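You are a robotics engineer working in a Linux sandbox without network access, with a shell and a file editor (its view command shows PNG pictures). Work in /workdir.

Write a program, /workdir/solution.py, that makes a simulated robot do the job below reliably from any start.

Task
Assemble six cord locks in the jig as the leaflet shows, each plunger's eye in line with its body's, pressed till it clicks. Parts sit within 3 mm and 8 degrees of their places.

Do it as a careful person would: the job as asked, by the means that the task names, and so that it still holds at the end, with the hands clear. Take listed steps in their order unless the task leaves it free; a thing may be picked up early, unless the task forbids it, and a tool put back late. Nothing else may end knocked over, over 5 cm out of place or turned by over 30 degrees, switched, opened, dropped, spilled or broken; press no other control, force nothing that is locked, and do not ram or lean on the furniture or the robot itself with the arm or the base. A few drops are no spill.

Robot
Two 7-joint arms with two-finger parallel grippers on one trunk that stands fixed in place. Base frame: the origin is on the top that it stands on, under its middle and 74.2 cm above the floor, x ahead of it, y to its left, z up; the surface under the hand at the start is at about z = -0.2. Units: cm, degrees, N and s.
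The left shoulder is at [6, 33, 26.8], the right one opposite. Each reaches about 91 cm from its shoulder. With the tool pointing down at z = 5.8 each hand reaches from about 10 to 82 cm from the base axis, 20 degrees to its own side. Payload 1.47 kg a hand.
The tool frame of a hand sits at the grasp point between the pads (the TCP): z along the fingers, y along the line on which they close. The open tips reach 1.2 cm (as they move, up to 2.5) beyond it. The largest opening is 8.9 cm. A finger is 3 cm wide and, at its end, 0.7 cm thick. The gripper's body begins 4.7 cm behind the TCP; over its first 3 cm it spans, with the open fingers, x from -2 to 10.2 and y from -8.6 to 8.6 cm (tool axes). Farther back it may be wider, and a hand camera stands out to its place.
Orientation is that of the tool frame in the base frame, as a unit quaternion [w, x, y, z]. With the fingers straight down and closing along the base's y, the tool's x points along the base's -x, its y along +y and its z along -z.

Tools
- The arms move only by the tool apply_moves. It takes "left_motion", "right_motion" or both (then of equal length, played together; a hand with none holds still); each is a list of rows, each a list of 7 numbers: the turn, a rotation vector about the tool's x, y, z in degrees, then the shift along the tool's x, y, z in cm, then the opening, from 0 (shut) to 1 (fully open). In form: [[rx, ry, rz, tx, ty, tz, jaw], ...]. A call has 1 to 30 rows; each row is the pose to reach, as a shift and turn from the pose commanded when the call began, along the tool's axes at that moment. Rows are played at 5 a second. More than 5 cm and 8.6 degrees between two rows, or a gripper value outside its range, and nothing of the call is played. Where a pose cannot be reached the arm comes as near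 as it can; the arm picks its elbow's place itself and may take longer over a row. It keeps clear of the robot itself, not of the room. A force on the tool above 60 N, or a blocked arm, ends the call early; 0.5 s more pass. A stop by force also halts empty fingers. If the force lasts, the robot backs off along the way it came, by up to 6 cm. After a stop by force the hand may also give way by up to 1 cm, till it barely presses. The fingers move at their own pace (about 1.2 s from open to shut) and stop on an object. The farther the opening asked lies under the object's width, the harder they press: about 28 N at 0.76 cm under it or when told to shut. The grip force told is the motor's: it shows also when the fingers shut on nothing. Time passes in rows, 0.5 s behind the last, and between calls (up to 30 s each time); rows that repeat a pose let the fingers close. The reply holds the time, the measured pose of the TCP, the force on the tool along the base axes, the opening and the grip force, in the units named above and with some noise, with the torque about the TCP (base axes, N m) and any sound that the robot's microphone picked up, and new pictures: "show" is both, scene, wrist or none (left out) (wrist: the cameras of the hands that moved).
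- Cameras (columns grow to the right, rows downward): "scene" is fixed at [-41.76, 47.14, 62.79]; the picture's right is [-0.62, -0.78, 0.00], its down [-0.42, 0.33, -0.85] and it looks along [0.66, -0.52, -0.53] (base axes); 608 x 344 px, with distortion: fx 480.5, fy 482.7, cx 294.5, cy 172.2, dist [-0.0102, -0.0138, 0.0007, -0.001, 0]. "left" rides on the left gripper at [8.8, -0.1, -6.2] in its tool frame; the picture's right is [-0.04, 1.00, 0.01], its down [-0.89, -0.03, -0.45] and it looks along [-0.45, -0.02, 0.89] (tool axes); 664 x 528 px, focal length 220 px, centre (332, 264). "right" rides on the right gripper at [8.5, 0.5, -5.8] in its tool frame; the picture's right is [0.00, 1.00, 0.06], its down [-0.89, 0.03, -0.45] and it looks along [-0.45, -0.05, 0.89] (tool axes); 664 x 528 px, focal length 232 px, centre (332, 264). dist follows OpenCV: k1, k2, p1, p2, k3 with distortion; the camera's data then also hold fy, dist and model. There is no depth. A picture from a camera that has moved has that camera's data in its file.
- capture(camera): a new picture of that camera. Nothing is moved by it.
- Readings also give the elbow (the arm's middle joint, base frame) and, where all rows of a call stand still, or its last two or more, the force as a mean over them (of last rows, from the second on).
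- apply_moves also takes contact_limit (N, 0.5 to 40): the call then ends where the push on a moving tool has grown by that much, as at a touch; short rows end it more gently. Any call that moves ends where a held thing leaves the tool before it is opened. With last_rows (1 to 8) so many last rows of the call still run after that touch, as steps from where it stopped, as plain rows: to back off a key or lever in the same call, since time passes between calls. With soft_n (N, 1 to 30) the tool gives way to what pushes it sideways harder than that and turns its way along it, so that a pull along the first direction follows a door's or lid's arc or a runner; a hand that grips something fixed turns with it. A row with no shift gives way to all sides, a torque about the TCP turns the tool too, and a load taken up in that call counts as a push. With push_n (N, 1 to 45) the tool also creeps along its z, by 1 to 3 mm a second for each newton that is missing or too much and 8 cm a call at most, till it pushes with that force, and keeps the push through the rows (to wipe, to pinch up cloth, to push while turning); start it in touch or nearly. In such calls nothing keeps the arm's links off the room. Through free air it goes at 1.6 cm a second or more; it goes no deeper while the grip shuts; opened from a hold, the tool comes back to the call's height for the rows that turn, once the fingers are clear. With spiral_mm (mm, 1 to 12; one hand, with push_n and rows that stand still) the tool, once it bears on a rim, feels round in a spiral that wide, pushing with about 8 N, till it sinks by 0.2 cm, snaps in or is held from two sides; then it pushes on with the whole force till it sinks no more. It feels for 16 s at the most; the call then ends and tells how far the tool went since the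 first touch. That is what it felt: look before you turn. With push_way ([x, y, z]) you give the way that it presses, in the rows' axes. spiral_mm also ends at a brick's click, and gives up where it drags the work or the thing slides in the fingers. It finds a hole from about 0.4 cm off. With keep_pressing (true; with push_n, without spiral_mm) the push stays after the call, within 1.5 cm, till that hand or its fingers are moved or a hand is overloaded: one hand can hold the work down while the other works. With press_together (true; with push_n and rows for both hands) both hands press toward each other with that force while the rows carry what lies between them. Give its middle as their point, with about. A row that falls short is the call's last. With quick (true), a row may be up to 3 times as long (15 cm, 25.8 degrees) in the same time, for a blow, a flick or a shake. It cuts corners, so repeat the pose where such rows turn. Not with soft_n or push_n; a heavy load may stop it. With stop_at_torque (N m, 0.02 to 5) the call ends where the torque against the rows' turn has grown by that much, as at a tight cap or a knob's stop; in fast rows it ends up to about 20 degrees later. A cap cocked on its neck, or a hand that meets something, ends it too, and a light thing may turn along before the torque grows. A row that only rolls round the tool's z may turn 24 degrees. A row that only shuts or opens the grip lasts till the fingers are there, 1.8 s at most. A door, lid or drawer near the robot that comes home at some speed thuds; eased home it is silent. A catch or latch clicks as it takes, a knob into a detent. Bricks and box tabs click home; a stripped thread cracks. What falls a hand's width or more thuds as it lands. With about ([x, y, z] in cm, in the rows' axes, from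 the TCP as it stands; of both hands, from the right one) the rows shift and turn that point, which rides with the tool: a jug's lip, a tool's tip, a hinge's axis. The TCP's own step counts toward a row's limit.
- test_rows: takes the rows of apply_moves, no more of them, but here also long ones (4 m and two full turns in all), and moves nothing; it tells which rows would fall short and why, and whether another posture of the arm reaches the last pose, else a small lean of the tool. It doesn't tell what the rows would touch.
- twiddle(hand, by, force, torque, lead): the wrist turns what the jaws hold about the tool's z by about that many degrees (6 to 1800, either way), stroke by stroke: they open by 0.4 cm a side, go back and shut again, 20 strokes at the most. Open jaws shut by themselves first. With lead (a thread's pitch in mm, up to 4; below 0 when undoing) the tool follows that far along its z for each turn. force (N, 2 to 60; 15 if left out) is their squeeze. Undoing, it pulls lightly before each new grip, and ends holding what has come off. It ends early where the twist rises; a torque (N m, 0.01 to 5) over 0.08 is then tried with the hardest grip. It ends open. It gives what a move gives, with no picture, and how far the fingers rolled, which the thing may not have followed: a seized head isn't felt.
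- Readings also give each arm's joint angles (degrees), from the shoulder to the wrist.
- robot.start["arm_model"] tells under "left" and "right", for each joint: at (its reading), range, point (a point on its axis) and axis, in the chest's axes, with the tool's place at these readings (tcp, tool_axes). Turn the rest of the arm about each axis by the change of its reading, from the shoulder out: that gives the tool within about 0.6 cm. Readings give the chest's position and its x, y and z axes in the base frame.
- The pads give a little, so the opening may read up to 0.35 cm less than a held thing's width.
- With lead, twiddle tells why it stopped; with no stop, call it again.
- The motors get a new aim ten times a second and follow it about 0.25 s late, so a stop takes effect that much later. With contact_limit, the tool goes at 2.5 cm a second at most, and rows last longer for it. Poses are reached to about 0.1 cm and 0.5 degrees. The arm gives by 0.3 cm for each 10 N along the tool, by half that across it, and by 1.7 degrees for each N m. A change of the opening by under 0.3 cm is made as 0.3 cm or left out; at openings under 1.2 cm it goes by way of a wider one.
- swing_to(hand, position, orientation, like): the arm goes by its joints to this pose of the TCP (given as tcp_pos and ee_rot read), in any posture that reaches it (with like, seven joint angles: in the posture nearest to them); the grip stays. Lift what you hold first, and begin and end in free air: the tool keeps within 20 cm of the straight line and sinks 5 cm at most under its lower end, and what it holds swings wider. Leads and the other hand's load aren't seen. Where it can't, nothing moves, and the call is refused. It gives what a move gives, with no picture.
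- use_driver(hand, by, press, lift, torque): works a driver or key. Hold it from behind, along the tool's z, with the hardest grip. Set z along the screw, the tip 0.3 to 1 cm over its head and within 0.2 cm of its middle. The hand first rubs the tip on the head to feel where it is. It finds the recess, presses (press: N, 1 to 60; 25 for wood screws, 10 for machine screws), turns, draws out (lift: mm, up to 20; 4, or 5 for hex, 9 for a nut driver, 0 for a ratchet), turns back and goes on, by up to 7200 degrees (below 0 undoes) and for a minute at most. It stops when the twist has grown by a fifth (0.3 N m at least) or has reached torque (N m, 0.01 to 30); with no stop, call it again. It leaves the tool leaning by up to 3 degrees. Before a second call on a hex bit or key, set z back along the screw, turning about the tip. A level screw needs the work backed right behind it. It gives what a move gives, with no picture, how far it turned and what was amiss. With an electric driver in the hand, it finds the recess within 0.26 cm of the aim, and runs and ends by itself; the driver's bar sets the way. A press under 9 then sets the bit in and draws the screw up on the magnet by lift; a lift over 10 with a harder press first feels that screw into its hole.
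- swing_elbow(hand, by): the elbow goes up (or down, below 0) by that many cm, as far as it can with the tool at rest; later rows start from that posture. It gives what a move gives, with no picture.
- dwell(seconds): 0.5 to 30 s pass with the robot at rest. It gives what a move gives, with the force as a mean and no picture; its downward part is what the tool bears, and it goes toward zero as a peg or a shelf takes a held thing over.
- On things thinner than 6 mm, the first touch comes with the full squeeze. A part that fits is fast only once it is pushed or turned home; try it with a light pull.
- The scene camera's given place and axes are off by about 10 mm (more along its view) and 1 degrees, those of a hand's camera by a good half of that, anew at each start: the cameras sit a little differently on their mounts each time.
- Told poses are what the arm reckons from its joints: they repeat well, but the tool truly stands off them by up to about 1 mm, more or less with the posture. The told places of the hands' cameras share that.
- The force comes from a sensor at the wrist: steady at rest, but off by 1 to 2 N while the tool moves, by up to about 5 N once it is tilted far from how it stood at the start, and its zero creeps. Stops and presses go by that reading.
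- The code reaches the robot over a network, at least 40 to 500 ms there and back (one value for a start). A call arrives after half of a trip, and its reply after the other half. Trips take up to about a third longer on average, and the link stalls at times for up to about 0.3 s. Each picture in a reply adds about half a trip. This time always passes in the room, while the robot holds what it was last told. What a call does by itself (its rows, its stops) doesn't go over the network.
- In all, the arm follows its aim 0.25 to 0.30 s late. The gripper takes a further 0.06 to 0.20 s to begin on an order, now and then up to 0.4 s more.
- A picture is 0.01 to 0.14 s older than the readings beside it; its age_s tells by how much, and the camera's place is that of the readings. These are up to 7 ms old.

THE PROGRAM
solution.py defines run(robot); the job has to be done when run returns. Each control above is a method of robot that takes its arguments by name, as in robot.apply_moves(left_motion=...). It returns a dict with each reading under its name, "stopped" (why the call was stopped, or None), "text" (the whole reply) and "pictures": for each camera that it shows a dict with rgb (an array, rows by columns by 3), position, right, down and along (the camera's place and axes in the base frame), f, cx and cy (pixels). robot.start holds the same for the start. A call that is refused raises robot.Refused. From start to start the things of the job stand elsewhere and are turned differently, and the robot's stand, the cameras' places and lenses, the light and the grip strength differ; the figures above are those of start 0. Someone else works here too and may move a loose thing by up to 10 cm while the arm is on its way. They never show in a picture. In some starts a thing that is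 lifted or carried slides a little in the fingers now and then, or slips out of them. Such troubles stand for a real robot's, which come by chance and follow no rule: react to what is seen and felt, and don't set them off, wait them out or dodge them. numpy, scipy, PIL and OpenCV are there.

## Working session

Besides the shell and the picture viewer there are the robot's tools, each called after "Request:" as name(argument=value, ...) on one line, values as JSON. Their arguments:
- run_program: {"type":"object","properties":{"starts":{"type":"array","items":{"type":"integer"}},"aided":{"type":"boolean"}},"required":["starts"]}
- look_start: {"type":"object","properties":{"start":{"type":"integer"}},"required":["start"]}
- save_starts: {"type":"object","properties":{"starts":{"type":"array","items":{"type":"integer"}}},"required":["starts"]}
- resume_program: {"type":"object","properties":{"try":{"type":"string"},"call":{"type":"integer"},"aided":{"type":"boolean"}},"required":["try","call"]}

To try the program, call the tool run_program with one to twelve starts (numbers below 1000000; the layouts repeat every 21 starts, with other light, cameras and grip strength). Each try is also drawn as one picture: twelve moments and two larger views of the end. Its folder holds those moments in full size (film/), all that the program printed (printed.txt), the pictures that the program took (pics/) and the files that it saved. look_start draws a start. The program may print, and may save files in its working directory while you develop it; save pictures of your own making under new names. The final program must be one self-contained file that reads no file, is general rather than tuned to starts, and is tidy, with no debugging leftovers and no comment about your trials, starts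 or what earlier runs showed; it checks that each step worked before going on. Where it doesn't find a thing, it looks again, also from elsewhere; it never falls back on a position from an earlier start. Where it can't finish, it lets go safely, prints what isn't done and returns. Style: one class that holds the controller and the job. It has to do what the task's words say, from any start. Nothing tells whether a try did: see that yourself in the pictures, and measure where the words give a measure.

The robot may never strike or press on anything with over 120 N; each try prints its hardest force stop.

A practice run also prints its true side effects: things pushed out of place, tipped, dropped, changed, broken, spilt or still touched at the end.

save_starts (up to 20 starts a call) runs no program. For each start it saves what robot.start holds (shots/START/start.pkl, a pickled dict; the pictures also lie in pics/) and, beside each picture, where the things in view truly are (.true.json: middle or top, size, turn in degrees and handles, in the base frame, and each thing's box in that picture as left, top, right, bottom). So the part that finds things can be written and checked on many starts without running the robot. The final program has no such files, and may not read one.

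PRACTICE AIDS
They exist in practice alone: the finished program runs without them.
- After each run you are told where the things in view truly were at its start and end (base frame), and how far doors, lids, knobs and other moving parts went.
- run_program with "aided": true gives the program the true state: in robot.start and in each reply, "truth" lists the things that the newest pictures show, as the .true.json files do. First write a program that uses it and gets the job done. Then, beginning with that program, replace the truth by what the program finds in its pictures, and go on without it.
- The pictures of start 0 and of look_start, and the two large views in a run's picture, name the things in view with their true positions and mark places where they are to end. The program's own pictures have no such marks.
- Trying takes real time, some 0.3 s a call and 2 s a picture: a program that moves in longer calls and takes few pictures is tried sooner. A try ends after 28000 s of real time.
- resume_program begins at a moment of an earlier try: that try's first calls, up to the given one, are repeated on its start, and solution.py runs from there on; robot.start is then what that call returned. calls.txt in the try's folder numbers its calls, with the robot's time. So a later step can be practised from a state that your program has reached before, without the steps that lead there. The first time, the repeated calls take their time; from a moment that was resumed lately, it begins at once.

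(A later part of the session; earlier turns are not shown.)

```bash
cd /workdir && cat src/10_init* src/20_kin* src/30_move*
```

```text
class CordLockJob:
    """The controller of both arms, their eyes, and the job itself."""

    def __init__(self, robot):
        self.robot = robot
        self.reply = robot.start
        self.arms = {hand: self.describe_arm(hand) for hand in HANDS}
        self.table = 0.0
        self.scale = 1.0
        self.jig = None
        self.leaflet = None
        self.racks = []
        self.fences = []
        self.parts = []
        self.nests = []
        self.setbacks = []
        self.clicks = 0
        self.last_seen = None
        self.tried = []
        self.extent = np.zeros(3)
        self.views = []
        self.matches = np.zeros((0, 6))
        self.trunk = [box(pose_of([0, 0, 2]), [5.55, 5.55, 6], 5.55),
                      box(pose_of([-1.3, 0, 9.2]), [10, 2.8, 1.4]),
                      box(pose_of([-11, 0, 47], turn(Y, -18)), [2.2, 2.2, 39], 2.2)]
        self.feet = [box(pose_of(arm.points[0] * [1, 1, 0] + middle), half, rounding)
                     for arm in self.arms.values()
                     for middle, half, rounding in (([-0.55, 0, -2], [8.6, 6.55, 2], 0),
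                                                    ([0, 0, 0], [6.3, 6.3, 2], 6.3),
                                                    ([0, 0, 16], [5, 5, 16], 5))]
    # ------------------------------------------------------------ kinematics

    def describe_arm(self, hand):
        """The arm's geometry with all joints at zero, and its present state."""
        start = self.robot.start
        model, chest = start["arm_model"][hand], np.array(start["chest position"])
        tool = pose_of(chest + model["tcp"],
                       Rotation.from_matrix(np.transpose(model["tool_axes"])).as_matrix())
        arm = Record(hand=hand, limits=np.array(model["range"]), axes=unit(model["axis"]),
                     points=chest + model["point"], gap=start[hand + "_finger_gap"], load=None)
        arm.limits[5, 0] = 2  # the wrist is never bent through its straight position
        links = self.links(arm, -np.array(model["at"]))[1:]
        arm.axes = np.round(np.einsum("nij,nj->ni", links[:, :3, :3], arm.axes))
        arm.points = placed(links, arm.points[:, None])[:, 0]
        arm.tool = links[-1] @ tool
        arm.aim = self.told_pose(arm)
        arm.mount = np.linalg.inv(arm.aim) @ self.told_camera(start["pictures"][hand])
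        arm.errors, arm.strains = np.zeros(12), {}
        return arm

    def other(self, arm):
        return self.arms["left" if arm.hand == "right" else "right"]

    def joints(self, arm):
        return np.array(self.reply[arm.hand + "_joint angles"])

    def told_pose(self, arm):
        quaternion = np.roll(self.reply[arm.hand + "_ee_rot"], -1)
        return pose_of(self.reply[arm.hand + "_tcp_pos"], Rotation.from_quat(quaternion).as_matrix())

    @staticmethod
    def links(arm, joints):
        """How far the foot and each link have moved from where they are at zero."""
        frames = [np.broadcast_to(np.eye(4), joints.shape[:-1] + (4, 4))]
        for i in range(7):
            rotation = turn(arm.axes[i], joints[..., i])
            frames.append(frames[-1] @ pose_of(arm.points[i] - rotation @ arm.points[i], rotation))
        return np.stack(frames, -3)

    def forward(self, arm, joints):
        return self.links(arm, joints)[..., 7, :, :] @ arm.tool

    def sag(self, arm, joints, errors):
        """What takes a told pose to the true one, given the errors of the joint readings."""
        return (self.forward(arm, joints + np.r_[errors[6:], 0])
                @ np.linalg.inv(self.forward(arm, joints)))

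    def tool_pose(self, arm):
        return self.sag(arm, self.joints(arm), arm.errors) @ self.told_pose(arm)

    def follow(self, arm, joints, pose):
        """The joints that reach a nearby pose with the least change; None if there are none."""
        for _ in range(30):
            links = self.links(arm, joints)[1:]
            tool = links[-1] @ arm.tool
            error = np.r_[(pose[:3, 3] - tool[:3, 3]) / 30,
                          np.radians(turn_vector(pose[:3, :3] @ tool[:3, :3].T))]
            if np.abs(error).max() < 1e-3:
                return joints
            axes = np.einsum("nij,nj->ni", links[:, :3, :3], arm.axes)
            levers = tool[:3, 3] - placed(links, arm.points[:, None])[:, 0]
            rates = np.c_[np.cross(axes, levers) / 30, axes]
            step = np.degrees(rates @ np.linalg.solve(rates.T @ rates + 1e-4 * np.eye(6), error))
            joints = joints + step * min(1, 12 / np.abs(step).max())
        return None

    @staticmethod
    def inverse(arm, pose):
        """All postures that reach a pose, in closed form for a sweep of the last joint."""
        shoulder, elbow, wrist = arm.points[[0, 3, 4]]
        sense, upper, fore = arm.axes[0, 2], elbow - shoulder, wrist - elbow
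        last = np.arange(-172.0, 173.0, 4.0)
        hand = pose[:3, :3] @ arm.tool[:3, :3].T @ turn(Z, -sense * last)
        span = pose[:3, 3] - hand @ (arm.tool[:3, 3] - wrist) - shoulder
        cosine = ((np.sum(span ** 2, 1) - upper @ upper - fore @ fore)
                  / (2 * np.linalg.norm(upper) * np.linalg.norm(fore)))
        bend = np.degrees(np.arccos(np.clip(cosine, -1, 1))) + angle_about(Y, fore, upper)
        bent = turn(Y, bend)
        folded, line = unit(upper + bent @ fore), unit(span)
        side = unit(np.cross(Z, line))
        aligned = (np.stack([line, side, np.cross(line, side)], -1)
                   @ np.stack([folded, Y + 0 * folded, np.cross(folded, Y)], -2))
        fifth, sixth = aligned @ bent @ Z, hand @ Y
        along5, along6 = np.sum(fifth * line, 1), np.sum(sixth * line, 1)
        square = -along5 * along6 / np.sqrt((1 - along5 ** 2) * (1 - along6 ** 2) + 1e-12)
        valid = (np.abs(cosine) < 0.97) & (np.abs(square) < 1)
        found = []
        for sign in (1, -1):
            swivel = (angle_about(line, fifth, sixth)
                      + sign * np.degrees(np.arccos(np.clip(square, -1, 1))))
            r = turn(line, swivel) @ aligned
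            w = np.swapaxes(r @ bent, 1, 2) @ hand
            for lean in (1, -1):
                angles = np.degrees([
                    sense * np.arctan2(lean * r[:, 1, 2], lean * r[:, 0, 2]),
                    lean * np.arccos(np.clip(r[:, 2, 2], -1, 1)),
                    sense * np.arctan2(lean * r[:, 2, 1], -lean * r[:, 2, 0]), np.radians(bend),
                    sense * np.arctan2(-w[:, 0, 1], w[:, 1, 1]),
                    np.arctan2(-w[:, 2, 0], w[:, 2, 2]), np.radians(last)])
                found.append(angles.T[valid])
        found = np.concatenate(found)
        return found[np.all((found > arm.limits[:, 0] + 3) & (found < arm.limits[:, 1] - 3), 1)]

    @staticmethod
    def tip_reach(gap):
        return np.interp(gap, *TIP_REACH)

    def finger_points(self, gap):
        """Points over the last 3 cm of both fingers, in the tool frame."""
        blade = itertools.product(np.linspace(-1.5, 1.5, 7), (0, 0.7), (0, 0.6, 1.2, 2, 3))
        rib = itertools.product((-0.8, 0, 0.8), (1.35,), (1.2, 2, 3))
        one = np.array([*blade, *rib]) * [1, 1, -1] + [0, gap / 2, self.tip_reach(gap)]
        return np.r_[one, one * [1, -1, 1]]

    def hand_balls(self, arm, gap, fingers=True):
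        """Balls that cover the gripper and its camera, with or without the finger ends."""
        one = [[0, 4.2, -7.1, 1.3], [0, 2.7, -5.9, 1.2], [0, 1.1, -4.6, 1.6]]
        if fingers:
            one += [[x, 0.5, z, 0.9] for x in (-0.9, 0.9) for z in (-0.6, -1.9, -3.2)]
        one = np.array(one) + [0, gap / 2, self.tip_reach(gap), 0]
        camera = np.r_[arm.mount[:3, 3] - 1.8 * arm.mount[:3, 2], 2.6]
        balls = np.r_[PALM_BALLS, [camera], one, one * [1, -1, 1, 1]]
        if fingers and arm.load:
            balls = np.r_[balls, [np.r_[arm.load.middle, 1.4]]]
        return balls

    def hand_gap(self, arm, pose, gap, solids, fingers=True):
        balls = self.hand_balls(arm, gap, fingers)
        return clearance(placed(pose, balls[:, :3]), balls[:, 3], solids)

    def arm_balls(self, arm, joints):
        """Middles and radii of the balls on the arm, followed by those on its hand."""
        links, hand = self.links(arm, joints), self.hand_balls(arm, arm.gap)
        middles = placed(links[..., ARM_BALLS[:, 0].astype(int), :, :],
                         (ARM_BALLS[:, 1:4] * [1, arm.axes[0, 2], 1] + arm.points[0])[:, None])[..., 0, :]
        return (np.concatenate([middles, placed(links[..., 7, :, :] @ arm.tool, hand[:, :3])], -2),
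                np.r_[ARM_BALLS[:, 4], hand[:, 3]])

    def gaps(self, arm, joints, other_joints=None):
        """For each posture: the gap to the robot itself, of the links to the room, of the hand."""
        middles, radii = self.arm_balls(arm, joints)
        other, count = self.other(arm), len(ARM_BALLS)
        theirs, their_radii = self.arm_balls(
            other, self.joints(other) if other_joints is None else other_joints)

        def between(mine, far, far_radii):
            apart = np.linalg.norm(middles[:, mine, None] - far[..., None, :, :], axis=-1)
            return (apart - radii[mine, None] - far_radii).min((1, 2))

        own = np.min([between(slice(16, None), middles[:, :10], radii[:10]) - 1.8,
                      between(slice(count + 1, None), middles[:, 10:18], radii[10:18]) + 1.5,
                      between(slice(5, None), theirs, their_radii) - 1.8,
                      clearance(middles[:, 5:], radii[5:], self.trunk)], axis=0)
        room = self.furniture() + self.fences
        return (own, clearance(middles[:, 5:count], radii[5:count], room),
                clearance(middles[:, count:], radii[count:], room + self.feet + self.part_boxes()))

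    def strain(self, arm, joints, other_joints=None):
        """How awkward each posture is; infinite where it is not allowed."""
        own, room, _ = self.gaps(arm, joints, other_joints)
        margin = np.minimum(joints - arm.limits[:, 0], arm.limits[:, 1] - joints)
        wanted = np.array([60, 30, 60, 12, 40, 30, 30])
        elbow = placed(self.links(arm, joints)[:, 3], arm.points[3:4])[:, 0]
        cost = (4 * np.sum(np.maximum(0, 1 - margin / wanted) ** 2, 1)
                + ((57 - elbow[:, 2]) / 20) ** 2 + np.sum((joints[:, [2, 4]] / 150) ** 2, 1)
                + (np.maximum(0, 4 - own) / 2) ** 2 + (np.maximum(0, 7 - room) / 3) ** 2)
        allowed = (own > 0.6) & (room > 2.5) & (margin.min(1) > 2.5) & (elbow[:, 2] > 26)
        return np.where(allowed, cost, np.inf)

    def postures(self, arm, pose):
        """Allowed postures for a pose while the other arm is parked, with their strain."""
        joints = self.inverse(arm, pose)
        if not len(joints):
            return joints, np.zeros(0)
        cost = self.strain(arm, joints, self.parking(self.other(arm)))
        return joints[np.isfinite(cost)], cost[np.isfinite(cost)]

    def least_strain(self, arm, pose):
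        key = tuple(np.round(pose[:3] * [20, 20, 20, 1]).flat)
        if key not in arm.strains:
            arm.strains[key] = self.postures(arm, pose)[1].min(initial=np.inf)
        failures = sum(failed is arm and np.abs((pose - there) * [8, 8, 8, 1]).max() < 3
                       for failed, there in self.setbacks)
        return arm.strains[key] + 3 * failures

    @staticmethod
    def upright(arm, heading, last, bend=130):
        """A compact posture with the tool high up and pointing down."""
        return np.array([arm.axes[0, 2] * heading, -40, 0, bend, 0, 220 - bend, last], float)

    def parking(self, arm):
        """The posture in which an idle arm faces away from the work."""
        work = (self.jig.pose[:3, 3] if self.jig else 30 * X) - arm.points[0]
        away = np.degrees(np.arctan2(work[1], work[0])) + 80 * arm.axes[0, 2]
        return self.upright(arm, away, self.joints(arm)[6], 95)

    # ---------------------------------------------------------------- motion

    @staticmethod
    def line(start, end, step=4.5, spin=None):
        """Poses along a straight way; spin is the turn about the vertical taken on it."""
        turned = end[:3, :3] @ start[:3, :3].T
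        if spin is None:
            spin = np.degrees(np.arctan2(turned[1, 0] - turned[0, 1], turned[0, 0] + turned[1, 1]))
        rest, shift = turn_vector(turn(Z, -spin) @ turned), end[:3, 3] - start[:3, 3]
        count = int(max(np.linalg.norm(shift) / step, np.linalg.norm(rest + spin * Z) / 8)) + 1
        share = np.arange(1, count + 1) / count
        tilts = Rotation.from_rotvec(np.outer(share, rest), degrees=True).as_matrix()
        return list(pose_of(start[:3, 3] + np.outer(share, shift),
                            turn(Z, share * spin) @ tilts @ start[:3, :3]))

    @staticmethod
    def rows(arm, poses):
        steps = np.linalg.inv(arm.aim) @ np.array(poses)
        opening = np.full(len(steps), np.clip(arm.gap / WIDEST, 0, 1))
        return {arm.hand + "_motion":
                np.c_[turn_vector(steps[:, :3, :3]), steps[:, :3, 3], opening].tolist()}

    def listen(self):
        self.clicks += any(word in str(self.reply.get("heard")) for word in ("snap", "click"))

    def arrived(self, arm, goal):
        """Note where the arm is now aimed, and tell whether that is the goal."""
        off = np.linalg.inv(goal) @ self.told_pose(arm)
        off = np.r_[off[:3, 3], turn_vector(off[:3, :3])]
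        beyond = off - np.clip(off, -LEAST_STEP, LEAST_STEP)
        there = not self.reply["stopped"] and np.all(np.abs(beyond) < 7 * LEAST_STEP)
        arm.aim = goal @ small_pose(beyond if there else off)
        self.listen()
        if arm.load and self.reply[arm.hand + "_finger_gap"] < arm.gap + 0.15:
            arm.load, self.last_seen = None, arm.aim[:3, 3]
            raise RuntimeError("the part slipped out of the fingers")
        return there

    def play(self, arm, poses, **options):
        """Take the tool through the poses; False if it was stopped or fell short."""
        for first in range(0, len(poses), 30):
            chunk = poses[first:first + 30]
            self.reply = self.robot.apply_moves(**self.rows(arm, chunk), **options)
            if not self.arrived(arm, chunk[-1]):
                return False
        return True

    def slide(self, arm, goal, step=4.5, **options):
        return self.play(arm, self.line(arm.aim, goal, step), **options)

    def close_in(self, arm, goal, step=1.0, **options):
        """Slide to a true pose, allowing for the errors of the joint readings."""
        return self.slide(arm, np.linalg.inv(self.sag(arm, self.joints(arm), arm.errors)) @ goal, step, **options)

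    def set_gap(self, arm, gap):
        arm.gap = gap
        self.play(arm, [arm.aim] * 2)
        return self.reply[arm.hand + "_finger_gap"]

    def way_is_free(self, arm, joints):
        """Whether a run of postures keeps its distance, or at least what its ends have."""
        fading = np.linalg.norm(self.forward(arm, joints)[:, None, :3, 3]
                                - self.forward(arm, joints[[0, -1]])[:, :3, 3], axis=-1)
        for gap, wanted in zip(self.gaps(arm, joints), (2.0, 3.5, 1.8)):
            if np.any(gap < np.minimum(wanted, (gap[[0, -1]] - 0.3 + 0.1 * fading).min(1))):
                return False
        return bool(np.all((joints[1:] > arm.limits[:, 0] + 2) & (joints[1:] < arm.limits[:, 1] - 2)))

    def trail(self, arm, joints, poses):
        """The posture in which the arm ends if its tool follows the poses; None if it cannot."""
        trail = [joints]
        for pose in poses:
            joints = self.follow(arm, joints, pose)
            if (joints is None or np.abs(joints - trail[-1]).max() > 35
                    or np.any((joints < arm.limits[:, 0]) | (joints > arm.limits[:, 1]))):
                return None
            trail.append(joints)
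        return joints if self.way_is_free(arm, np.array(trail)) else None

    @staticmethod
    def to_open_space(arm, pose):
        """The level shift that brings a pose to the free space in front of the arm."""
        return np.r_[[29, arm.points[0, 1] / 3] - pose[:2, 3], 0]

    def straight_ways(self, arm, goal):
        """Yield the free ways of the tool to a pose, low ones first, each with its last posture."""
        spin = angle_about(Z, arm.aim[:3, 1], goal[:3, 1])
        for lift, bow in ((None, 0), (0, 0), (3, 0), (3, 0.6), (9, 0), (9, 1)):
            for by in sorted(spin + np.array([0, 360, -360]), key=abs)[:2]:
                if lift is None:
                    poses = self.line(arm.aim, goal, spin=by)
                else:
                    height = max(arm.aim[2, 3], goal[2, 3]) + lift
                    begin, end = (raised(pose, height - pose[2, 3]) for pose in (arm.aim, goal))
                    across = self.line(begin, end, spin=by)
                    half = (len(across) + 1) // 2
                    via, share = across[half - 1], half / len(across)
                    via = pose_of(bow * self.to_open_space(arm, via)) @ via
                    poses = (self.line(arm.aim, begin) + self.line(begin, via, spin=by * share)
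                             + self.line(via, end, spin=by * (1 - share)) + self.line(end, goal))
                joints = self.trail(arm, self.joints(arm), poses)
                if joints is not None:
                    yield poses, joints

    def ways_out(self, arm, joints, pose):
        """The stops that the tool can reach from a pose by going up and toward open space."""
        stops = [Record(joints=joints, poses=[pose])]
        for lift, share in ((6, 0), (15, 0), (27, 0), (2, 0.5), (9, 0.5), (9, 1)):
            top = raised(pose, lift)
            poses = [pose, *self.line(pose, top),
                     *self.line(top, pose_of(share * self.to_open_space(arm, top)) @ top)]
            stops.append(Record(joints=self.trail(arm, joints, poses), poses=poses))
        return [stop for stop in stops if stop.joints is not None]

    def swing_cost(self, arm, start, end):
        """What speaks against a swing: nearness to the robot itself; infinite if it is not free."""
        joints = np.linspace(start, end, int(np.abs(end - start)[:6].max() / 3) + 12)
        way = self.forward(arm, joints)[:, :3, 3]
        chord = way[-1] - way[0]
        share = np.clip((way - way[0]) @ chord / max(chord @ chord, 1e-6), 0, 1)
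        if (np.linalg.norm(way - way[0] - np.outer(share, chord), axis=1).max() > 18
                or way[:, 2].min() < way[[0, -1], 2].min() - 4 or not self.way_is_free(arm, joints)):
            return np.inf
        return 80 * max(0, 4 - self.gaps(arm, joints)[0].min())

    def route(self, arm, goals, refused):
        """The best chain of stops, joined by swings, from here to one of the goals; or None."""
        starts, between = self.ways_out(arm, self.joints(arm), arm.aim), []
        for joints in np.linspace(starts[0].joints, goals[0].joints, 3):
            heading = angle_about(Z, X, self.forward(arm, joints)[:3, 3] - arm.points[0])
            joints = self.upright(arm, heading, joints[6])
            between.append(Record(joints=joints, poses=[self.forward(arm, joints)]))
        chains = [(first, *via, last) for first in starts for last in goals
                  for count in range(4) for via in itertools.combinations(between, count)]
        costs = np.array([12.0 * (len(chain[0].poses) + len(chain[-1].poses)) for chain in chains])
        unchecked = {}
        for i, chain in enumerate(chains):
            for a, b in zip(chain, chain[1:]):
                costs[i] += np.linalg.norm(a.joints - b.joints) + 40
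                unchecked.setdefault((id(a), id(b)), []).append(i)
        while np.isfinite(costs.min()):
            chain = chains[costs.argmin()]
            legs = [(a, b) for a, b in zip(chain, chain[1:]) if (id(a), id(b)) in unchecked]
            if not legs:
                return chain
            a, b = legs[0]
            alike = sum(np.abs(leg - [a.joints, b.joints]).max() < 10 for leg in refused)
            costs[unchecked.pop((id(a), id(b)))] += (
                np.inf if alike else self.swing_cost(arm, a.joints, b.joints))
        return None

    def swing(self, arm, joints, pose):
        """Bring the tool to a pose and the arm to a posture; False if there is no free way."""
        goals, refused = self.ways_out(arm, joints, pose), []
        for _ in range(6):
            stops = self.route(arm, goals, refused)
            if not stops or not self.play(arm, stops[0].poses[1:]):
                return False
            try:
                for stop in stops[1:]:
                    target = stop.poses[-1]
                    self.reply = self.robot.swing_to(
                        hand=arm.hand, position=target[:3, 3].tolist(), like=stop.joints.tolist(),
                        orientation=np.roll(Rotation.from_matrix(target[:3, :3]).as_quat(), 1).tolist())
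                    if not self.arrived(arm, target) or np.abs(self.joints(arm) - stop.joints).max() > 20:
                        return False
                return self.play(arm, stop.poses[-2::-1])
            except self.robot.Refused:
                refused.append(np.array([self.joints(arm), stop.joints]))
        return False

    def park(self, arm):
        goal = self.parking(arm)
        return (np.abs(self.joints(arm) - goal).max() < 10
                or self.swing(arm, goal, self.forward(arm, goal)))

    def travel(self, arm, pose, hover=0.0):
        """Bring the tool through free air to a pose, or over it, with the other arm parked.

        A hand that carries a part keeps low, so it rather puts up with an awkward posture.
        """
        (joints, cost), goal = self.postures(arm, pose), raised(pose, hover)
        if not len(joints) or not self.park(self.other(arm)):
            return False
        for tolerated in cost.min() + np.array([5 if arm.load else 1, 5, 10, 50]):
            for poses, last in itertools.islice(self.straight_ways(arm, goal), 2):
                last = self.follow(arm, last, pose)
                if last is not None and self.strain(arm, last[None])[0] < tolerated:
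                    if self.play(arm, poses):
                        return True
                    break
            best = np.argmin(cost + np.linalg.norm(joints - self.joints(arm), axis=1) / 300)
            over = self.follow(arm, joints[best], goal)
            if np.isfinite(cost[best]) and over is not None and self.swing(arm, over, goal):
                return True
            cost[np.abs(joints - joints[best]).max(1) < 20] = np.inf
        return False

    def hover(self, arm, pose):
        if not self.travel(arm, pose, HOVER):
            self.setbacks.append((arm, pose))
            raise RuntimeError("the arm found no free way")

    def easiest(self, options, patience=600):
        """Yield options (arm, pose, cost), best first, with the arm's strain counted in."""
        queue = [(option.cost, i, False) for i, option in enumerate(options)]
        heapq.heapify(queue)
        while queue:
            cost, i, counted = heapq.heappop(queue)
            if counted:
                options[i].cost = cost
                yield options[i]
            elif patience > 0:
                patience -= 1
                cost += self.least_strain(options[i].arm, options[i].pose)
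                if np.isfinite(cost):
                    heapq.heappush(queue, (cost, i, True))
```

```bash
cd /workdir && cat src/07_shapes* src/08_things* src/40_camera* src/45_fit*
```

```text
def ring(radius, flat=np.inf, count=40):
    """The outline of a circle with two flats."""
    angles = (np.arange(count) + 0.5) * 2 * np.pi / count
    return np.c_[radius * np.cos(angles), np.clip(radius * np.sin(angles), -flat, flat)]


def plate(length, width, cut):
    """The outline of a rectangle with its corners cut."""
    a, b = length / 2, width / 2
    half = np.array([(a, cut - b), (a, b - cut), (a - cut, b), (cut - a, b), (-a, b - cut)])
    half = np.concatenate([np.linspace(p, q, int(np.linalg.norm(q - p) / 0.4) + 1, endpoint=False)
                           for p, q in zip(half, half[1:])])
    return np.r_[half, -half]


def level(outline, height):
    return np.c_[outline, np.full(len(outline), height)]


def eyes(radius, flat, size, height):
    """The two mouths of a hole that crosses a barrel along y."""
    x, z = ring(size, count=20).T
    y = np.minimum(np.sqrt(radius ** 2 - x ** 2), flat)
    return [np.c_[x, side * y, z + height] for side in (1, -1)]


def make_shape(prisms, holes=()):
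    """A thing made of convex prisms (outline, foot, top), with the rims of its holes."""
    shape = Record(hulls=[], faces=[], holes=list(holes))
    loops = list(holes)
    for outline, foot, top in prisms:
        sides = unit(np.roll(outline, -1, 0) - outline) @ [[0, -1], [1, 0]]
        shape.faces.append((np.r_[level(sides, 0), [Z, -Z]],
                            np.r_[np.sum(sides * outline, 1), top, -foot]))
        loops += [level(outline, foot), level(outline, top)]
        shape.hulls.append(np.concatenate(loops[-2:]))
    shape.points = np.concatenate([(loop + np.roll(loop, 1, 0)) / 2 for loop in loops])
    shape.tangents = np.concatenate([loop - np.roll(loop, 1, 0) for loop in loops])
    shape.half = np.ptp(shape.points, axis=0) / 2
    shape.middle = shape.points.min(0) + shape.half
    return shape


def visible_edges(shape, eye):
    """Points and tangents of the edges and flanks that are seen from a place in the shape's frame."""
    points, tangents = [shape.points], [shape.tangents]
    for hull in shape.hulls:
        foot, top = np.split(hull, 2)
        bearing = angle_about(Z, -eye, foot - eye)
        if np.ptp(bearing) < 170:
            count = int((top[0, 2] - foot[0, 2]) / 0.14)
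            for i in (bearing.argmin(), bearing.argmax()):
                points.append(np.linspace(foot[i], top[i], count + 2)[1:-1])
                tangents.append(np.tile(0.14 * Z, (count, 1)))
    points, tangents = np.concatenate(points), np.concatenate(tangents)
    seen = np.ones(len(points), bool)
    for normals, offsets in shape.faces:
        rates = (eye - points) @ normals.T + 1e-9
        shares = (offsets - 0.02 - points @ normals.T) / rates
        seen &= np.where(rates < 0, shares, 0).max(1).clip(0) > np.where(rates > 0, shares, 1).min(1)
    return points[seen], tangents[seen]


# The things at their nominal size. A part's frame has z up its axis from the end that goes in
# first, and y through its eye. The jig's frame lies on its top, x along the nests from 1 to 6.
PITCH, JIG_HEIGHT, NEST_DEPTH = 3.8, 1.5, 0.9
NESTS = np.outer((np.arange(6) - 2.5) * PITCH, X)
JIG = make_shape([(plate(23.9, 4.91, 0.36) - [0, 0.4], -JIG_HEIGHT, 0)],
                 [level(ring(0.995, 0.9, 24), 0) + nest for nest in NESTS])
RACK = (20.7, 4.4, 1.43)
KINDS = ("body", "spring", "plunger")
SHAPES = {
    "body": make_shape([(ring(0.835, 0.745), 0, 2.57)],
                       [level(ring(0.57, count=28), 2.57), *eyes(0.835, 0.745, 0.29, 1.86)]),
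    "spring": make_shape([(ring(0.49, count=28), 0, 1.3)]),
    "plunger": make_shape([(ring(0.515, count=28), 0.03, 1.48), (ring(0.825, 0.725), 1.48, 2.0)],
                          eyes(0.515, 0.515, 0.27, 0.69))}

# The part of the bench that belongs to the job, in the jig's frame: its middle and half its size.
BENCH = ((4, 0, 0), (41.5, 29.5))

# Holes that stand out from the wall on both sides: middle, the way it faces, step to the wall.
MARKS = {"body": np.array([[(0, 0, 2.57), Z, 0.7 * X]]
                          + [[(0, side * 0.72, 1.86), side * Y, 0.47 * Z] for side in (1, -1)]
                          + [[(0, side * 0.66, 1.86), -side * Y, 0.42 * X] for side in (1, -1)]),
         "plunger": np.array([[(0, side * 0.47, 0.69), side * Y, 0.45 * Z] for side in (1, -1)])}

# The angles between its axis and the vertical at which each kind of part can rest.
TILTS = {"body": (0, 90), "spring": (0, 90), "plunger": (0, 81, 180)}

# Where each kind can be held across its axis: height, radius, and half the width over the flats.
# The first place of each leaves the part free to go into the jig.
HOLDS = {"body": [(2.05, 0.85, 0.75), (1.3, 0.85, 0.75), (0.55, 0.85, 0.75)],
         "spring": [(1.1, 0.49, 0.49), (0.65, 0.49, 0.49)],
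         "plunger": [(1.74, 0.85, 0.75), (0.5, 0.52, 0.52)]}

# Heights above a nest's floor: of the rim that a part has to pass, and at which it may be let go.
RIMS = {"body": 0.9, "spring": 2.6, "plunger": 2.6}
SEATS = {"body": (0,), "spring": (2.05, 2.25), "plunger": (1.63,)}

# How far past that height each kind is aimed; a plunger must not click before it is in line.
PAST = {"body": 0.1, "spring": 0.0, "plunger": -0.2}

# Mixes of log red, green and blue in which each colour stands out from the wood.
TINTS = {"red": (1, -1, 0), "yellow": (0, 1, -1), "blue": (-1, 0, 1), "steel": (-0.5, -0.5, 1)}
HUES = {"red": 355, "yellow": 45, "blue": 220}


def colour_name(rgb):
    hue = cv2.cvtColor(np.float32([[rgb]]), cv2.COLOR_RGB2HSV)[0, 0, 0]
    return min(HUES, key=lambda name: abs(wrap(hue - HUES[name])))

    # --------------------------------------------------------------- cameras

    @staticmethod
    def told_camera(picture):
        axes = np.transpose([picture["right"], picture["down"], picture["along"]])
        return pose_of(picture["position"], Rotation.from_matrix(axes).as_matrix())

    def make_view(self, arm, picture):
        view = Record(arm=arm, rgb=np.ascontiguousarray(picture["rgb"], np.uint8), f=picture["f"],
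                      centre=np.array([picture["cx"], picture["cy"]]) - 0.5,
                      told=self.told_camera(picture), tool=self.told_pose(arm),
                      joints=self.joints(arm), gap=self.reply[arm.hand + "_finger_gap"], marks=None)
        self.locate_view(view)
        return view

    def locate_view(self, view):
        """Work out where a picture was truly taken, and what the hand hides of it."""
        arm = view.arm
        view.pose = self.sag(arm, view.joints, arm.errors) @ view.told @ small_pose(arm.errors[:6])
        tool = view.pose @ np.linalg.inv(arm.mount)
        inner, tip = view.gap / 2, self.tip_reach(view.gap)
        outlines = [[(2.4, y, z) for y in (-5.3, 5.3) for z in (-4.6, -7.5)]]
        for side in (1, -1):
            outlines += [[(1.6, side * (inner + y), tip - z) for y, z in corners] for corners in (
                ((-0.1, -0.1), (0.8, -0.1), (1.4, 4), (-0.1, 4)),
                ((-0.1, 4), (2, 3.8), (5.3, 7), (0, 7.5), (-1.5, 6)))]
        view.free = np.ones(view.rgb.shape[:2], np.uint8)
        for outline in outlines:
            corners = placed(tool, np.r_[outline, np.multiply(outline, [-1, 1, 1])])
            cv2.fillConvexPoly(view.free, cv2.convexHull(np.int32(self.project(view, corners))), 0)

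    def look(self, arm):
        """A picture from a hand that has come to rest."""
        self.play(arm, [arm.aim], show="wrist")
        return self.make_view(arm, self.reply["pictures"][arm.hand])

    @staticmethod
    def project(view, points):
        local = (points - view.pose[:3, 3]) @ view.pose[:3, :3]
        return view.centre + view.f * local[..., :2] / np.maximum(local[..., 2:], 0.05)

    @staticmethod
    def pick_pixels(image, pixels):
        """The image's values at a grid of pixel places; zero outside it."""
        return cv2.remap(image, np.float32(np.clip(pixels, -9, 9999)), None, cv2.INTER_LINEAR)

    @staticmethod
    def grid(plane, across, down, step):
        """Points of a frame's x-y plane, as rows (y) by columns (x)."""
        x, y = np.meshgrid(np.arange(*across, step), np.arange(*down, step))
        return plane[:3, 3] + x[..., None] * plane[:3, 0] + y[..., None] * plane[:3, 1]

    def in_sight(self, view, points, solids=()):
        """Which points of a grid the picture shows, with none of the boxes in front of them."""
        seen = self.pick_pixels(view.free * np.uint8(255), self.project(view, points)) == 255
        return seen & ~self.screened(view, points, solids)

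    @staticmethod
    def screened(view, points, solids):
        hidden = np.zeros(points.shape[:-1], bool)
        for solid in solids:
            eye = (view.pose[:3, 3] - solid.pose[:3, 3]) @ solid.pose[:3, :3]
            rays = (points - view.pose[:3, 3]) @ solid.pose[:3, :3] + 1e-9
            enter, leave = 0.0, 1.0
            for i in range(3):
                a, b = (solid.half[i] - eye[i]) / rays[..., i], (-solid.half[i] - eye[i]) / rays[..., i]
                enter, leave = np.maximum(enter, np.minimum(a, b)), np.minimum(leave, np.maximum(a, b))
            hidden |= enter < leave
        return hidden

    def match_new_views(self):
        """Pair up the landmarks of each new picture with those of the earlier ones."""
        finder, matcher = cv2.SIFT_create(1200, 3, 0.015, 10, 1.6, True), cv2.BFMatcher()
        for j, view in enumerate(self.views):
            if view.marks is not None:
                continue
            marks, view.looks = finder.detectAndCompute(
                cv2.cvtColor(view.rgb, cv2.COLOR_RGB2GRAY), cv2.erode(view.free, np.ones((9, 9))))
            view.marks = (np.reshape([mark.pt for mark in marks], (-1, 2)) - view.centre) / view.f
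            for i, earlier in enumerate(self.views[:j]):
                if min(len(earlier.marks), len(view.marks)) < 10:
                    continue
                pairs = np.reshape([[i, j, *earlier.marks[a.queryIdx], *view.marks[a.trainIdx]]
                                    for a, b in matcher.knnMatch(earlier.looks, view.looks, k=2)
                                    if a.distance < 0.75 * b.distance], (-1, 6))
                moved = np.linalg.norm(pairs[:, 2:4] - pairs[:, 4:], axis=1) > 0.02
                self.matches = np.r_[self.matches, pairs[moved]]

    @staticmethod
    def cross_rays(cameras, matches):
        """For matched landmarks: how far the rays miss (pixels), where they meet, if that is sound."""
        first, second = (cameras[matches[:, k].astype(int)] for k in (0, 1))
        a, b = (np.einsum("nij,nj->ni", camera[:, :3, :2], marks) + camera[:, :3, 2]
                for camera, marks in ((first, matches[:, 2:4]), (second, matches[:, 4:])))
        base, normal = second[:, :3, 3] - first[:, :3, 3], np.cross(a, b)
        slopes = [np.einsum("nji,nj->ni", camera[:, :3, :2], np.cross(base, ray))
                  for camera, ray in ((first, b), (second, a))]
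        miss = 240 * np.sum(normal * base, 1) / (np.linalg.norm(np.hstack(slopes), axis=1) + 1e-9)
        depths = np.array([np.sum(np.cross(base, ray) * normal, 1) for ray in (b, a)])
        depths /= np.sum(normal ** 2, 1) + 1e-12
        sound = np.all((depths > 6) & (depths < 90), 0) & (np.sum(unit(a) * unit(b), 1) < 0.99)
        return miss, first[:, :3, 3] + a * depths[0][:, None], sound

    def calibrate(self):
        """Find the errors of the camera mounts and joint readings; return the landmarks' places."""
        self.match_new_views()
        arms = list(self.arms.values())
        told = np.array([view.told for view in self.views])
        joints = np.array([view.joints for view in self.views])
        owned = [np.array([view.arm is arm for view in self.views]) for arm in arms]
        spread = np.tile([1.0] * 3 + [0.7] * 3 + [0.015] * 6, 2)

        def cameras(errors):
            poses = told.copy()
            for arm, mine, own in zip(arms, owned, errors.reshape(2, 12)):
                poses[mine] = self.sag(arm, joints[mine], own) @ told[mine] @ small_pose(own[:6])
            return poses

        errors = np.concatenate([arm.errors for arm in arms])
        miss, _, sound = self.cross_rays(cameras(errors), self.matches)
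        matches = self.matches[sound & (np.abs(miss) < 30)]
        for tolerance in np.geomspace(8, 0.1, 20).clip(0.35):
            miss = self.cross_rays(cameras(errors), matches)[0]
            weight = 1 / np.sqrt(tolerance ** 2 + miss ** 2)
            slopes = np.transpose([(self.cross_rays(cameras(errors + step), matches)[0] - miss) * 1e4
                                   for step in 1e-4 * np.eye(24)])
            errors = errors - np.linalg.lstsq(np.r_[slopes * weight[:, None], np.diag(1 / spread)],
                                              np.r_[miss * weight, errors / spread], rcond=None)[0]
        for arm, own in zip(arms, errors.reshape(2, 12)):
            mounts = np.array([np.linalg.inv(v.tool) @ v.told for v in self.views if v.arm is arm])
            mean = Rotation.from_matrix(mounts[:, :3, :3]).mean().as_matrix()
            arm.errors, arm.mount = own, pose_of(mounts[:, :3, 3].mean(0), mean) @ small_pose(own[:6])
        for view in self.views:
            self.locate_view(view)
        miss, points, sound = self.cross_rays(cameras(errors), matches)
        return points[sound & (np.abs(miss) < 1)]


    # ------------------------------------------------- fitting shapes to edges

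    def find_edges(self, view, shape, pose, scale, reach, solids=()):
        """Where the picture has the shape's edges: their points, pixels, normals and contrast."""
        points, tangents = visible_edges(shape, (view.pose[:3, 3] - pose[:3, 3]) @ pose[:3, :3] / scale)
        world = placed(pose, points * scale)
        pixels = self.project(view, world)
        along = self.project(view, placed(pose, (points + tangents) * scale)) - pixels
        normals = unit(along) @ [[0, 1], [-1, 0]]
        steps = np.arange(-reach - 2, reach + 2.1, 0.5)
        places = pixels[:, None] + steps[:, None] * normals[:, None]
        profile = np.mean([self.pick_pixels(view.rgb, places + share * along[:, None])
                           for share in (-0.33, 0, 0.33)], axis=0)
        slope = ndimage.gaussian_filter1d(profile, 1.3, axis=1, order=1, mode="nearest")
        slope = np.linalg.norm(slope - 0.5 * slope.mean(2, keepdims=True), axis=2)
        peaks = (slope == ndimage.maximum_filter1d(slope, 3)) & (np.abs(steps) <= reach)
        best = np.argmax(peaks * slope / (1 + (steps / reach) ** 2), 1).clip(1)
        before, at, after = (slope[np.arange(len(best)), best + k] for k in (-1, 0, 1))
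        shift = steps[best] + 0.25 * (after - before) / np.maximum(2 * at - before - after, 1e-6)
        contrast = peaks.any(1) * at ** 2 / (at ** 2 + 1.5 ** 2)
        seen = (self.pick_pixels(view.free, places[:, [1, -2]]).all(1)
                & (np.linalg.norm(along, axis=1) > 0.5) & ~self.screened(view, world, solids))
        return Record(points=points[seen], normals=normals[seen], contrast=contrast[seen],
                      pixels=(pixels + np.clip(shift, -reach, reach)[:, None] * normals)[seen])

    def fit(self, shape, pose, scale, views, spread, reaches=(4, 3, 2, 2), solids=()):
        """Move a shape onto its edges in the pictures; return pose, scale and how well it fits.

        The spread tells how far it may shift and turn along the base axes, and change its size.
        """
        if not views:
            return pose, scale, 0.0
        spread = np.array(spread, float)
        free, change = np.flatnonzero(spread), np.zeros(7)
        middle = placed(pose, shape.points * scale).mean(0)

        def moved(by):
            return pose_of(middle) @ small_pose(by[:6]) @ pose_of(-middle) @ pose, scale + by[6]

        def misses(by):
            trial, size = moved(by)
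            return np.concatenate([
                np.sum((self.project(view, placed(trial, e.points * size)) - e.pixels) * e.normals, 1)
                for view, e in zip(views, edges)])

        for reach in reaches:
            edges = [self.find_edges(view, shape, *moved(change), reach, solids) for view in views]
            contrast = np.concatenate([e.contrast for e in edges])
            if not contrast.any():
                return pose, scale, 0.0
            miss = misses(change)
            slopes = np.transpose([(misses(change + step) - miss) * 1e4 for step in 1e-4 * np.eye(7)[free]])
            for tolerance in (reach / 2, reach / 4, reach / 4):
                weight = np.sqrt(contrast / (tolerance ** 2 + miss ** 2))
                step = np.linalg.lstsq(np.r_[slopes * weight[:, None], np.diag(1 / spread[free])],
                                       np.r_[miss * weight, change[free] / spread[free]], rcond=None)[0]
                change[free] -= step
                miss = miss - slopes @ step
        return *moved(change), np.sum(contrast * np.exp(-(miss / 0.8) ** 2)) / (len(miss) + 10)
```

```bash
cd /workdir && cat src/50_survey* src/52_leaflet* src/54_racks*
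```

```text
    # ---------------------------------------------------------- the workplace

    def jig_boxes(self):
        """Boxes round the jig's block, the tabs at its ends and the screws in them."""
        sizes = self.scale * np.array([[12, 2.48, JIG_HEIGHT, 0.5], [14.1, 1.25, 0.42, 0], [13.6, 0.55, 0.7, 0.5]])
        foot = self.jig.pose @ pose_of(self.scale * np.array([0, -0.4, -JIG_HEIGHT]))
        return [box(foot, size[:3], size[3]) for size in sizes]

    def furniture(self):
        """Boxes round everything that the robot has to keep clear of, except the parts."""
        solids = [box(pose_of([0, 0, self.table - 50]), [300, 300, 50])]
        if self.jig:
            solids += self.jig_boxes()
        if self.leaflet:
            sheet = self.leaflet
            wall = sheet.pose @ pose_of(rotation=turn(X, -60)) @ pose_of(28 * Y)
            solids += [box(sheet.pose @ pose_of(-10 * Z), [sheet.width / 2, sheet.height, 10]),
                       box(wall, [100, 10, 150])]
        return solids + self.racks

    def screens(self):
        """Boxes round the larger things that may stand in the line of sight."""
        return self.furniture()[1:] + self.trunk + self.feet

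    def vantages(self, point, height, arms=None, lean=0, facing=None, bearing=None):
        """Ways to look at a point, from above or aslant along a bearing, with the cost of each."""
        screens = self.screens()
        solids = self.furniture()[:1] + screens + self.fences + self.part_boxes()
        yaws = np.arange(0, 360, 30)
        rotations = turn(Z, yaws) @ turn(Y, lean) @ POINTING_DOWN
        stands = [(0, 0), *itertools.product((0.4, 0.9), range(0, 360, 45))]
        options = []
        for arm, rise, (share, way) in itertools.product(arms or self.arms.values(), (1, 1.2, 1.5), stands):
            eye = point + rise * height * (Z + share * turn(Z, way + (bearing or 0)) @ X)
            if self.screened(Record(pose=pose_of(eye)), point, screens):
                continue
            poses = pose_of(eye - rotations @ arm.mount[:3, 3], rotations)
            sight = (point - eye) @ (poses @ arm.mount)[:, :3, :3]
            tips = ([1.6, 0, self.tip_reach(arm.gap)] - arm.mount[:3, 3]) @ arm.mount[:3, :3]
            across, down = sight[:, :2].T / sight[:, 2].clip(0.01)
            usable = ((np.abs(across) < 1.1) & (down > -0.85) & (down < tips[1] / tips[2] + 0.1)
                      & ((np.abs(across) > 0.5) | (down < tips[1] / tips[2] - 0.25))
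                      & (self.hand_gap(arm, poses, arm.gap, solids) > 2))
            wanted = 0 if bearing is None else 0.9
            cost = 3 * (rise - 1) + 3 * abs(share * np.exp(1j * np.radians(wrap(way, 180))) - wanted)
            for yaw, pose in zip(yaws[usable], poses[usable]):
                trip = (np.linalg.norm(pose[:3, 3] - arm.aim[:3, 3]) / 40
                        + np.linalg.norm(turn_vector(pose[:3, :3].T @ arm.aim[:3, :3])) / 150)
                askew = 0 if facing is None else abs(wrap(yaw - facing)) / 20
                options.append(Record(arm=arm, pose=pose, cost=cost + trip + askew))
        return options

    def look_at(self, point, height, **how):
        """A picture of a point from about that height above it, or None."""
        for option in itertools.islice(self.easiest(self.vantages(point, height, **how)), 4):
            if self.travel(option.arm, option.pose):
                return self.look(option.arm)
        return None

    def keep(self, view):
        if view:
            self.views.append(view)

    def overlay(self, views, images, points, solids=()):
        """The mean of what the pictures show at the points of a grid, and how many show each."""
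        total, count = 0, 0
        for view, image in zip(views, images):
            seen = self.in_sight(view, points, solids)
            total = total + (self.pick_pixels(image, self.project(view, points)).T * np.float32(seen).T).T
            count = count + seen
        return (total.T / np.maximum(count, 1).T).T.astype(np.float32), count

    def find_jig(self):
        """Look for a grey bar on the wood, and make sure of it by the edges of its nests."""
        greys = [np.log((view.rgb[..., 2] + np.float32(10)) / (view.rgb[..., 0] + np.float32(10)))
                 for view in self.views]
        guesses, step, middle = [], 0.3, np.array([32, -5, 0])
        for height in (0, 1, 2, 3):
            points = self.grid(pose_of(middle + height * Z), (-48, 48.1), (-48, 48.1), step)
            grey = self.overlay(self.views, greys, points)[0]
            for yaw in range(-180, 0, 3):
                turned = cv2.warpAffine(grey, cv2.getRotationMatrix2D((160, 160), yaw, 1), None)
                along, across = cv2.blur(turned, (25, 4)), cv2.blur(turned, (6, 15))
                score = np.min([np.roll(along, (5 * side, by), (0, 1)) - np.roll(along, (12 * side, by), (0, 1))
                                for side in (1, -1) for by in (-25, 0, 25)]
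                               + [np.roll(across, 33 * side, 1) - np.roll(across, 50 * side, 1)
                                  for side in (1, -1)], axis=0)
                score = cv2.blur(score, (11, 3))
                row, column = np.unravel_index(score.argmax(), score.shape)
                place = middle + turn(Z, yaw) @ [(column - 160) * step, (row - 160) * step, height]
                guesses.append((score.max(), yaw, place))
        fits = [self.fit(JIG, pose_of(place, turn(Z, yaw + half)) @ pose_of(0.4 * Y), 1.0, self.views,
                         (2, 2, 2, 0, 0, 10, 0.1), (10, 7, 5, 3, 2, 2))
                for _, yaw, place in sorted(guesses, key=lambda guess: -guess[0])[:4] for half in (0, 180)]
        return max(fits, key=lambda fit: fit[2])

    def set_jig(self, pose, scale, quality):
        if quality > 0.45 and 0.8 < scale < 1.25:
            self.jig, self.scale = Record(pose=pose), scale
            self.table = pose[2, 3] - JIG_HEIGHT * scale

    def find_leaflet(self, landmarks):
        """The leaning plane behind the jig on which most landmarks lie.

        Its frame stands on the table, with x to the reader's right and y up the sheet.
        """
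        local = (landmarks - self.jig.pose[:3, 3]) @ self.jig.pose[:3, :3]
        marks = landmarks[(local[:, 2] > 1) & (local[:, 2] < 24) & (np.hypot(*local.T[:2]) < 50)]
        best = (0, None, None)
        for yaw in np.arange(-170, -10, 0.5):
            rotation = turn(Z, yaw) @ turn(X, 60)
            depths = np.sort(marks @ rotation[:, 2])
            counts = np.searchsorted(depths, depths + 0.3) - np.arange(len(depths))
            if counts.max(initial=0) > best[0]:
                best = counts.max(), rotation, depths[counts.argmax()] + 0.15
        count, rotation, depth = best
        if count >= 20:
            on = np.median(marks[np.abs(marks @ rotation[:, 2] - depth) < 0.3] @ rotation, axis=0)
            middle = rotation @ on
            foot = middle - rotation[:, 1] * (middle[2] - self.table) / rotation[2, 1]
            self.leaflet = Record(pose=pose_of(foot, rotation), width=90, height=30)
        return count

    def take_bearings(self):
        """Look the bench over from high up, till the jig and the leaflet are found."""
        self.views = [self.make_view(arm, self.robot.start["pictures"][hand])
                      for hand, arm in self.arms.items()]
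        middle = np.mean([arm.aim[1, 3] for arm in self.arms.values()])
        for aside in (0, 18, -18):
            for arm, side in zip(self.arms.values(), (1, -1)):
                for ahead, out, facing in ((31, 10, 0), (30, -4, 60), (30, 2, 150)):
                    self.keep(self.look_at(np.array([ahead, middle + side * (out + aside), 0]), 28,
                                           arms=[arm], facing=side * facing))
            landmarks = self.calibrate()
            self.set_jig(*self.find_jig())
            if self.jig:
                self.find_leaflet(landmarks)
            if self.leaflet:
                return True
        return False

    def bench_spots(self):
        """Places to look at, in a zigzag over the bench."""
        return placed(self.jig.pose, np.array([(x, y * (-1) ** i, 0.5) for i, x in enumerate(range(-27, 40, 13))
                                               for y in (-15, 0, 15)]))

    def scan_bench(self):
        """Take close pictures of the leaflet, the jig and the bench round it, and calibrate on them."""
        jig, sheet = self.jig.pose, self.leaflet.pose
        ahead = angle_about(Z, X, sheet[:3, 1])
        spots = self.bench_spots()
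        divide = np.clip(np.median(spots[:, 1]), -20, 20)
        for arm, side in zip(reversed(self.arms.values()), (-1, 1)):
            for x, y, height, lean, facing in ((12, 5, 17, 0, 0), (4, 9, 14, -30, 0), (0, 8, 19, 0, 90),
                                               (8, 6, 20, 25, 170)):
                self.keep(self.look_at(placed(sheet, np.array([[x, y, 1]]))[0], height, arms=[arm],
                                       lean=lean, facing=ahead + side * facing))
            for height, lean, facing in ((17, 25, 90), (14, -20, 60), (17, 25, 0)):
                self.keep(self.look_at(jig[:3, 3] + Z, height, arms=[arm], lean=lean,
                                       facing=ahead + side * facing))
            for spot in spots[side * (spots[:, 1] - divide) > 0][::-side]:
                self.keep(self.look_at(spot, 21, arms=[arm]))
        landmarks = self.calibrate()
        self.set_jig(*self.fit(JIG, jig, self.scale, self.nearest_views(jig[:3, 3] + Z, 12),
                               (1, 1, 1, 0, 0, 5, 0.1), (8, 5, 3, 2, 2)))
        self.find_leaflet(landmarks)

    def nearest_views(self, point, count, views=None):
        """The pictures that show a point and its surroundings best."""
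        around = point + np.array([[[0, 0, 0], [1, 1, 0], [1, -1, 0], [-1, 1, 0], [-1, -1, 0]]])
        solids = self.screens()
        showing = [view for view in (self.views if views is None else views)
                   if self.in_sight(view, around).all() and not self.screened(view, point, solids)]
        return sorted(showing, key=lambda view: np.linalg.norm(view.pose[:3, 3] - point))[:count]

    def read_leaflet(self):
        """The colours of the six dots in the view from above, from left to right, or None."""
        step, left = 0.08, -32
        points = self.grid(self.leaflet.pose, (left, -left), (1, 28), step)
        coarse, solids = points[:150:10, 200:600:10], self.jig_boxes() + self.trunk
        views = [view for view in self.views if self.in_sight(view, coarse, solids).mean() > 0.4]
        views = sorted(views, key=lambda view: np.linalg.norm(view.pose[:3, 3] - points[70, 520]))[:8]
        if not views:
            return None
        whites = [np.median(self.pick_pixels(view.rgb, self.project(view, coarse))
                            [self.in_sight(view, coarse, solids)], axis=0) for view in views]
        sheet = self.overlay(views, [np.float32(view.rgb / white) for view, white in zip(views, whites)],
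                             points, solids)[0]
        sheet = cv2.GaussianBlur(sheet, None, 1.5)
        vivid = np.ptp(sheet, axis=2)
        best = (0, None, None, None)
        for pitch in np.arange(14, 28, 0.2):
            beside = [np.roll(vivid, side * round(pitch / 2), axis) for side in (1, -1) for axis in (0, 1)]
            dots, offsets = vivid - np.max(beside, axis=0), np.int32(np.round((np.arange(6) - 2.5) * pitch))
            six = np.array([np.roll(dots, -offset, 1) for offset in offsets])
            score = six.min(0) + 0.3 * six.mean(0)
            row, column = np.unravel_index(score.argmax(), score.shape)
            if score[row, column] > best[0]:
                best = score[row, column], pitch * step, row, column + offsets
        score, pitch, row, columns = best
        if score < 0.08:
            return None
        self.leaflet = Record(pose=self.leaflet.pose @ pose_of((left + columns.mean() * step - 8.2 * pitch) * X),
                              width=26 * pitch, height=16.5 * pitch)
        return [colour_name(rgb) for rgb in sheet[row, columns]]

    def edge_map(self, points):
        """How well the pictures agree on an edge at each point of a grid, at twice its normal's angle."""
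        total, count = 0, 0.3
        for view in self.views:
            top = np.log(self.pick_pixels(view.rgb, self.project(view, points)) + np.float32(15))
            slope = cv2.Sobel(top, -1, 1, 0) + 1j * cv2.Sobel(top, -1, 0, 1)
            weight = self.weight(view, points, self.trunk)
            total = total + weight * np.sum(slope ** 2, 2) / (np.sum(np.abs(slope) ** 2, 2) + 0.15)
            count = count + weight
        return total / count

    def weight(self, view, points, solids=()):
        """How much a picture counts at the points of a grid."""
        distance = np.linalg.norm(points - view.pose[:3, 3], axis=-1)
        return self.in_sight(view, points, solids) * (25 / np.maximum(distance, 22)) ** 3

    def find_racks(self):
        """Boxes round the two empty racks, which lie flat or stand on an edge."""
        step, centre, guesses = 0.2, 220, []
        for size in (RACK, np.take(RACK, [0, 2, 1])):
            length, width, height = np.multiply(size, self.scale)
            middle = np.r_[placed(self.jig.pose, np.array([[4, 8, 0]]))[0, :2], self.table + height]
            points = self.grid(pose_of(middle), *[(-centre * step, (centre + 0.5) * step)] * 2, step)
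            edges = self.edge_map(points) * (clearance(points[..., None, :] - height * Z, 0, self.jig_boxes()) > 0.1)
            a, b = round(length / 2 / step), round(width / 2 / step - 0.3)
            for yaw in np.arange(0, 180, 1.0):
                turned = cv2.warpAffine(np.float32(np.real(edges * np.exp(-2j * np.radians(yaw)))),
                                        cv2.getRotationMatrix2D((centre, centre), yaw, 1), None)
                along, across = cv2.blur(-turned, (a, 1)), cv2.dilate(cv2.blur(turned, (1, 2 * b - 1)), None)
                sides = np.array([np.roll(along, (i * b, j * (a // 2)), (0, 1)) for i in (1, -1) for j in (1, -1)]
                                 + [np.roll(across, j * a, 1) for j in (1, -1)])
                score = (sides.min(0) + sides.mean(0)) / 2
                for row, column in np.argwhere((score > 0.1) & (score == cv2.dilate(score, np.ones((41, 41))))):
                    place = middle + turn(Z, yaw) @ [(column - centre) * step, (row - centre) * step, -height / 2]
                    guesses.append((score[row, column],
                                    box(pose_of(place, turn(Z, yaw)), [length / 2, width / 2, height / 2], 0.3)))
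        self.racks = []
        for _, rack in sorted(guesses, key=lambda guess: -guess[0]):
            spine = placed(rack.pose, np.linspace([-1, 0, -0.8], [1, 0, -0.8], 20) * rack.half)
            if len(self.racks) < 2 and clearance(spine, 0.5, self.racks + self.jig_boxes()) > 0:
                shape = make_shape([(plate(*2 * rack.half[:2], 0.15), -rack.half[2], rack.half[2])])
                rack.pose = self.fit(shape, rack.pose, 1, self.nearest_views(rack.pose[:3, 3], 12),
                                     (0.2, 0.2, 0, 0, 0, 1, 0), (3, 2))[0]
                self.racks.append(rack)
```

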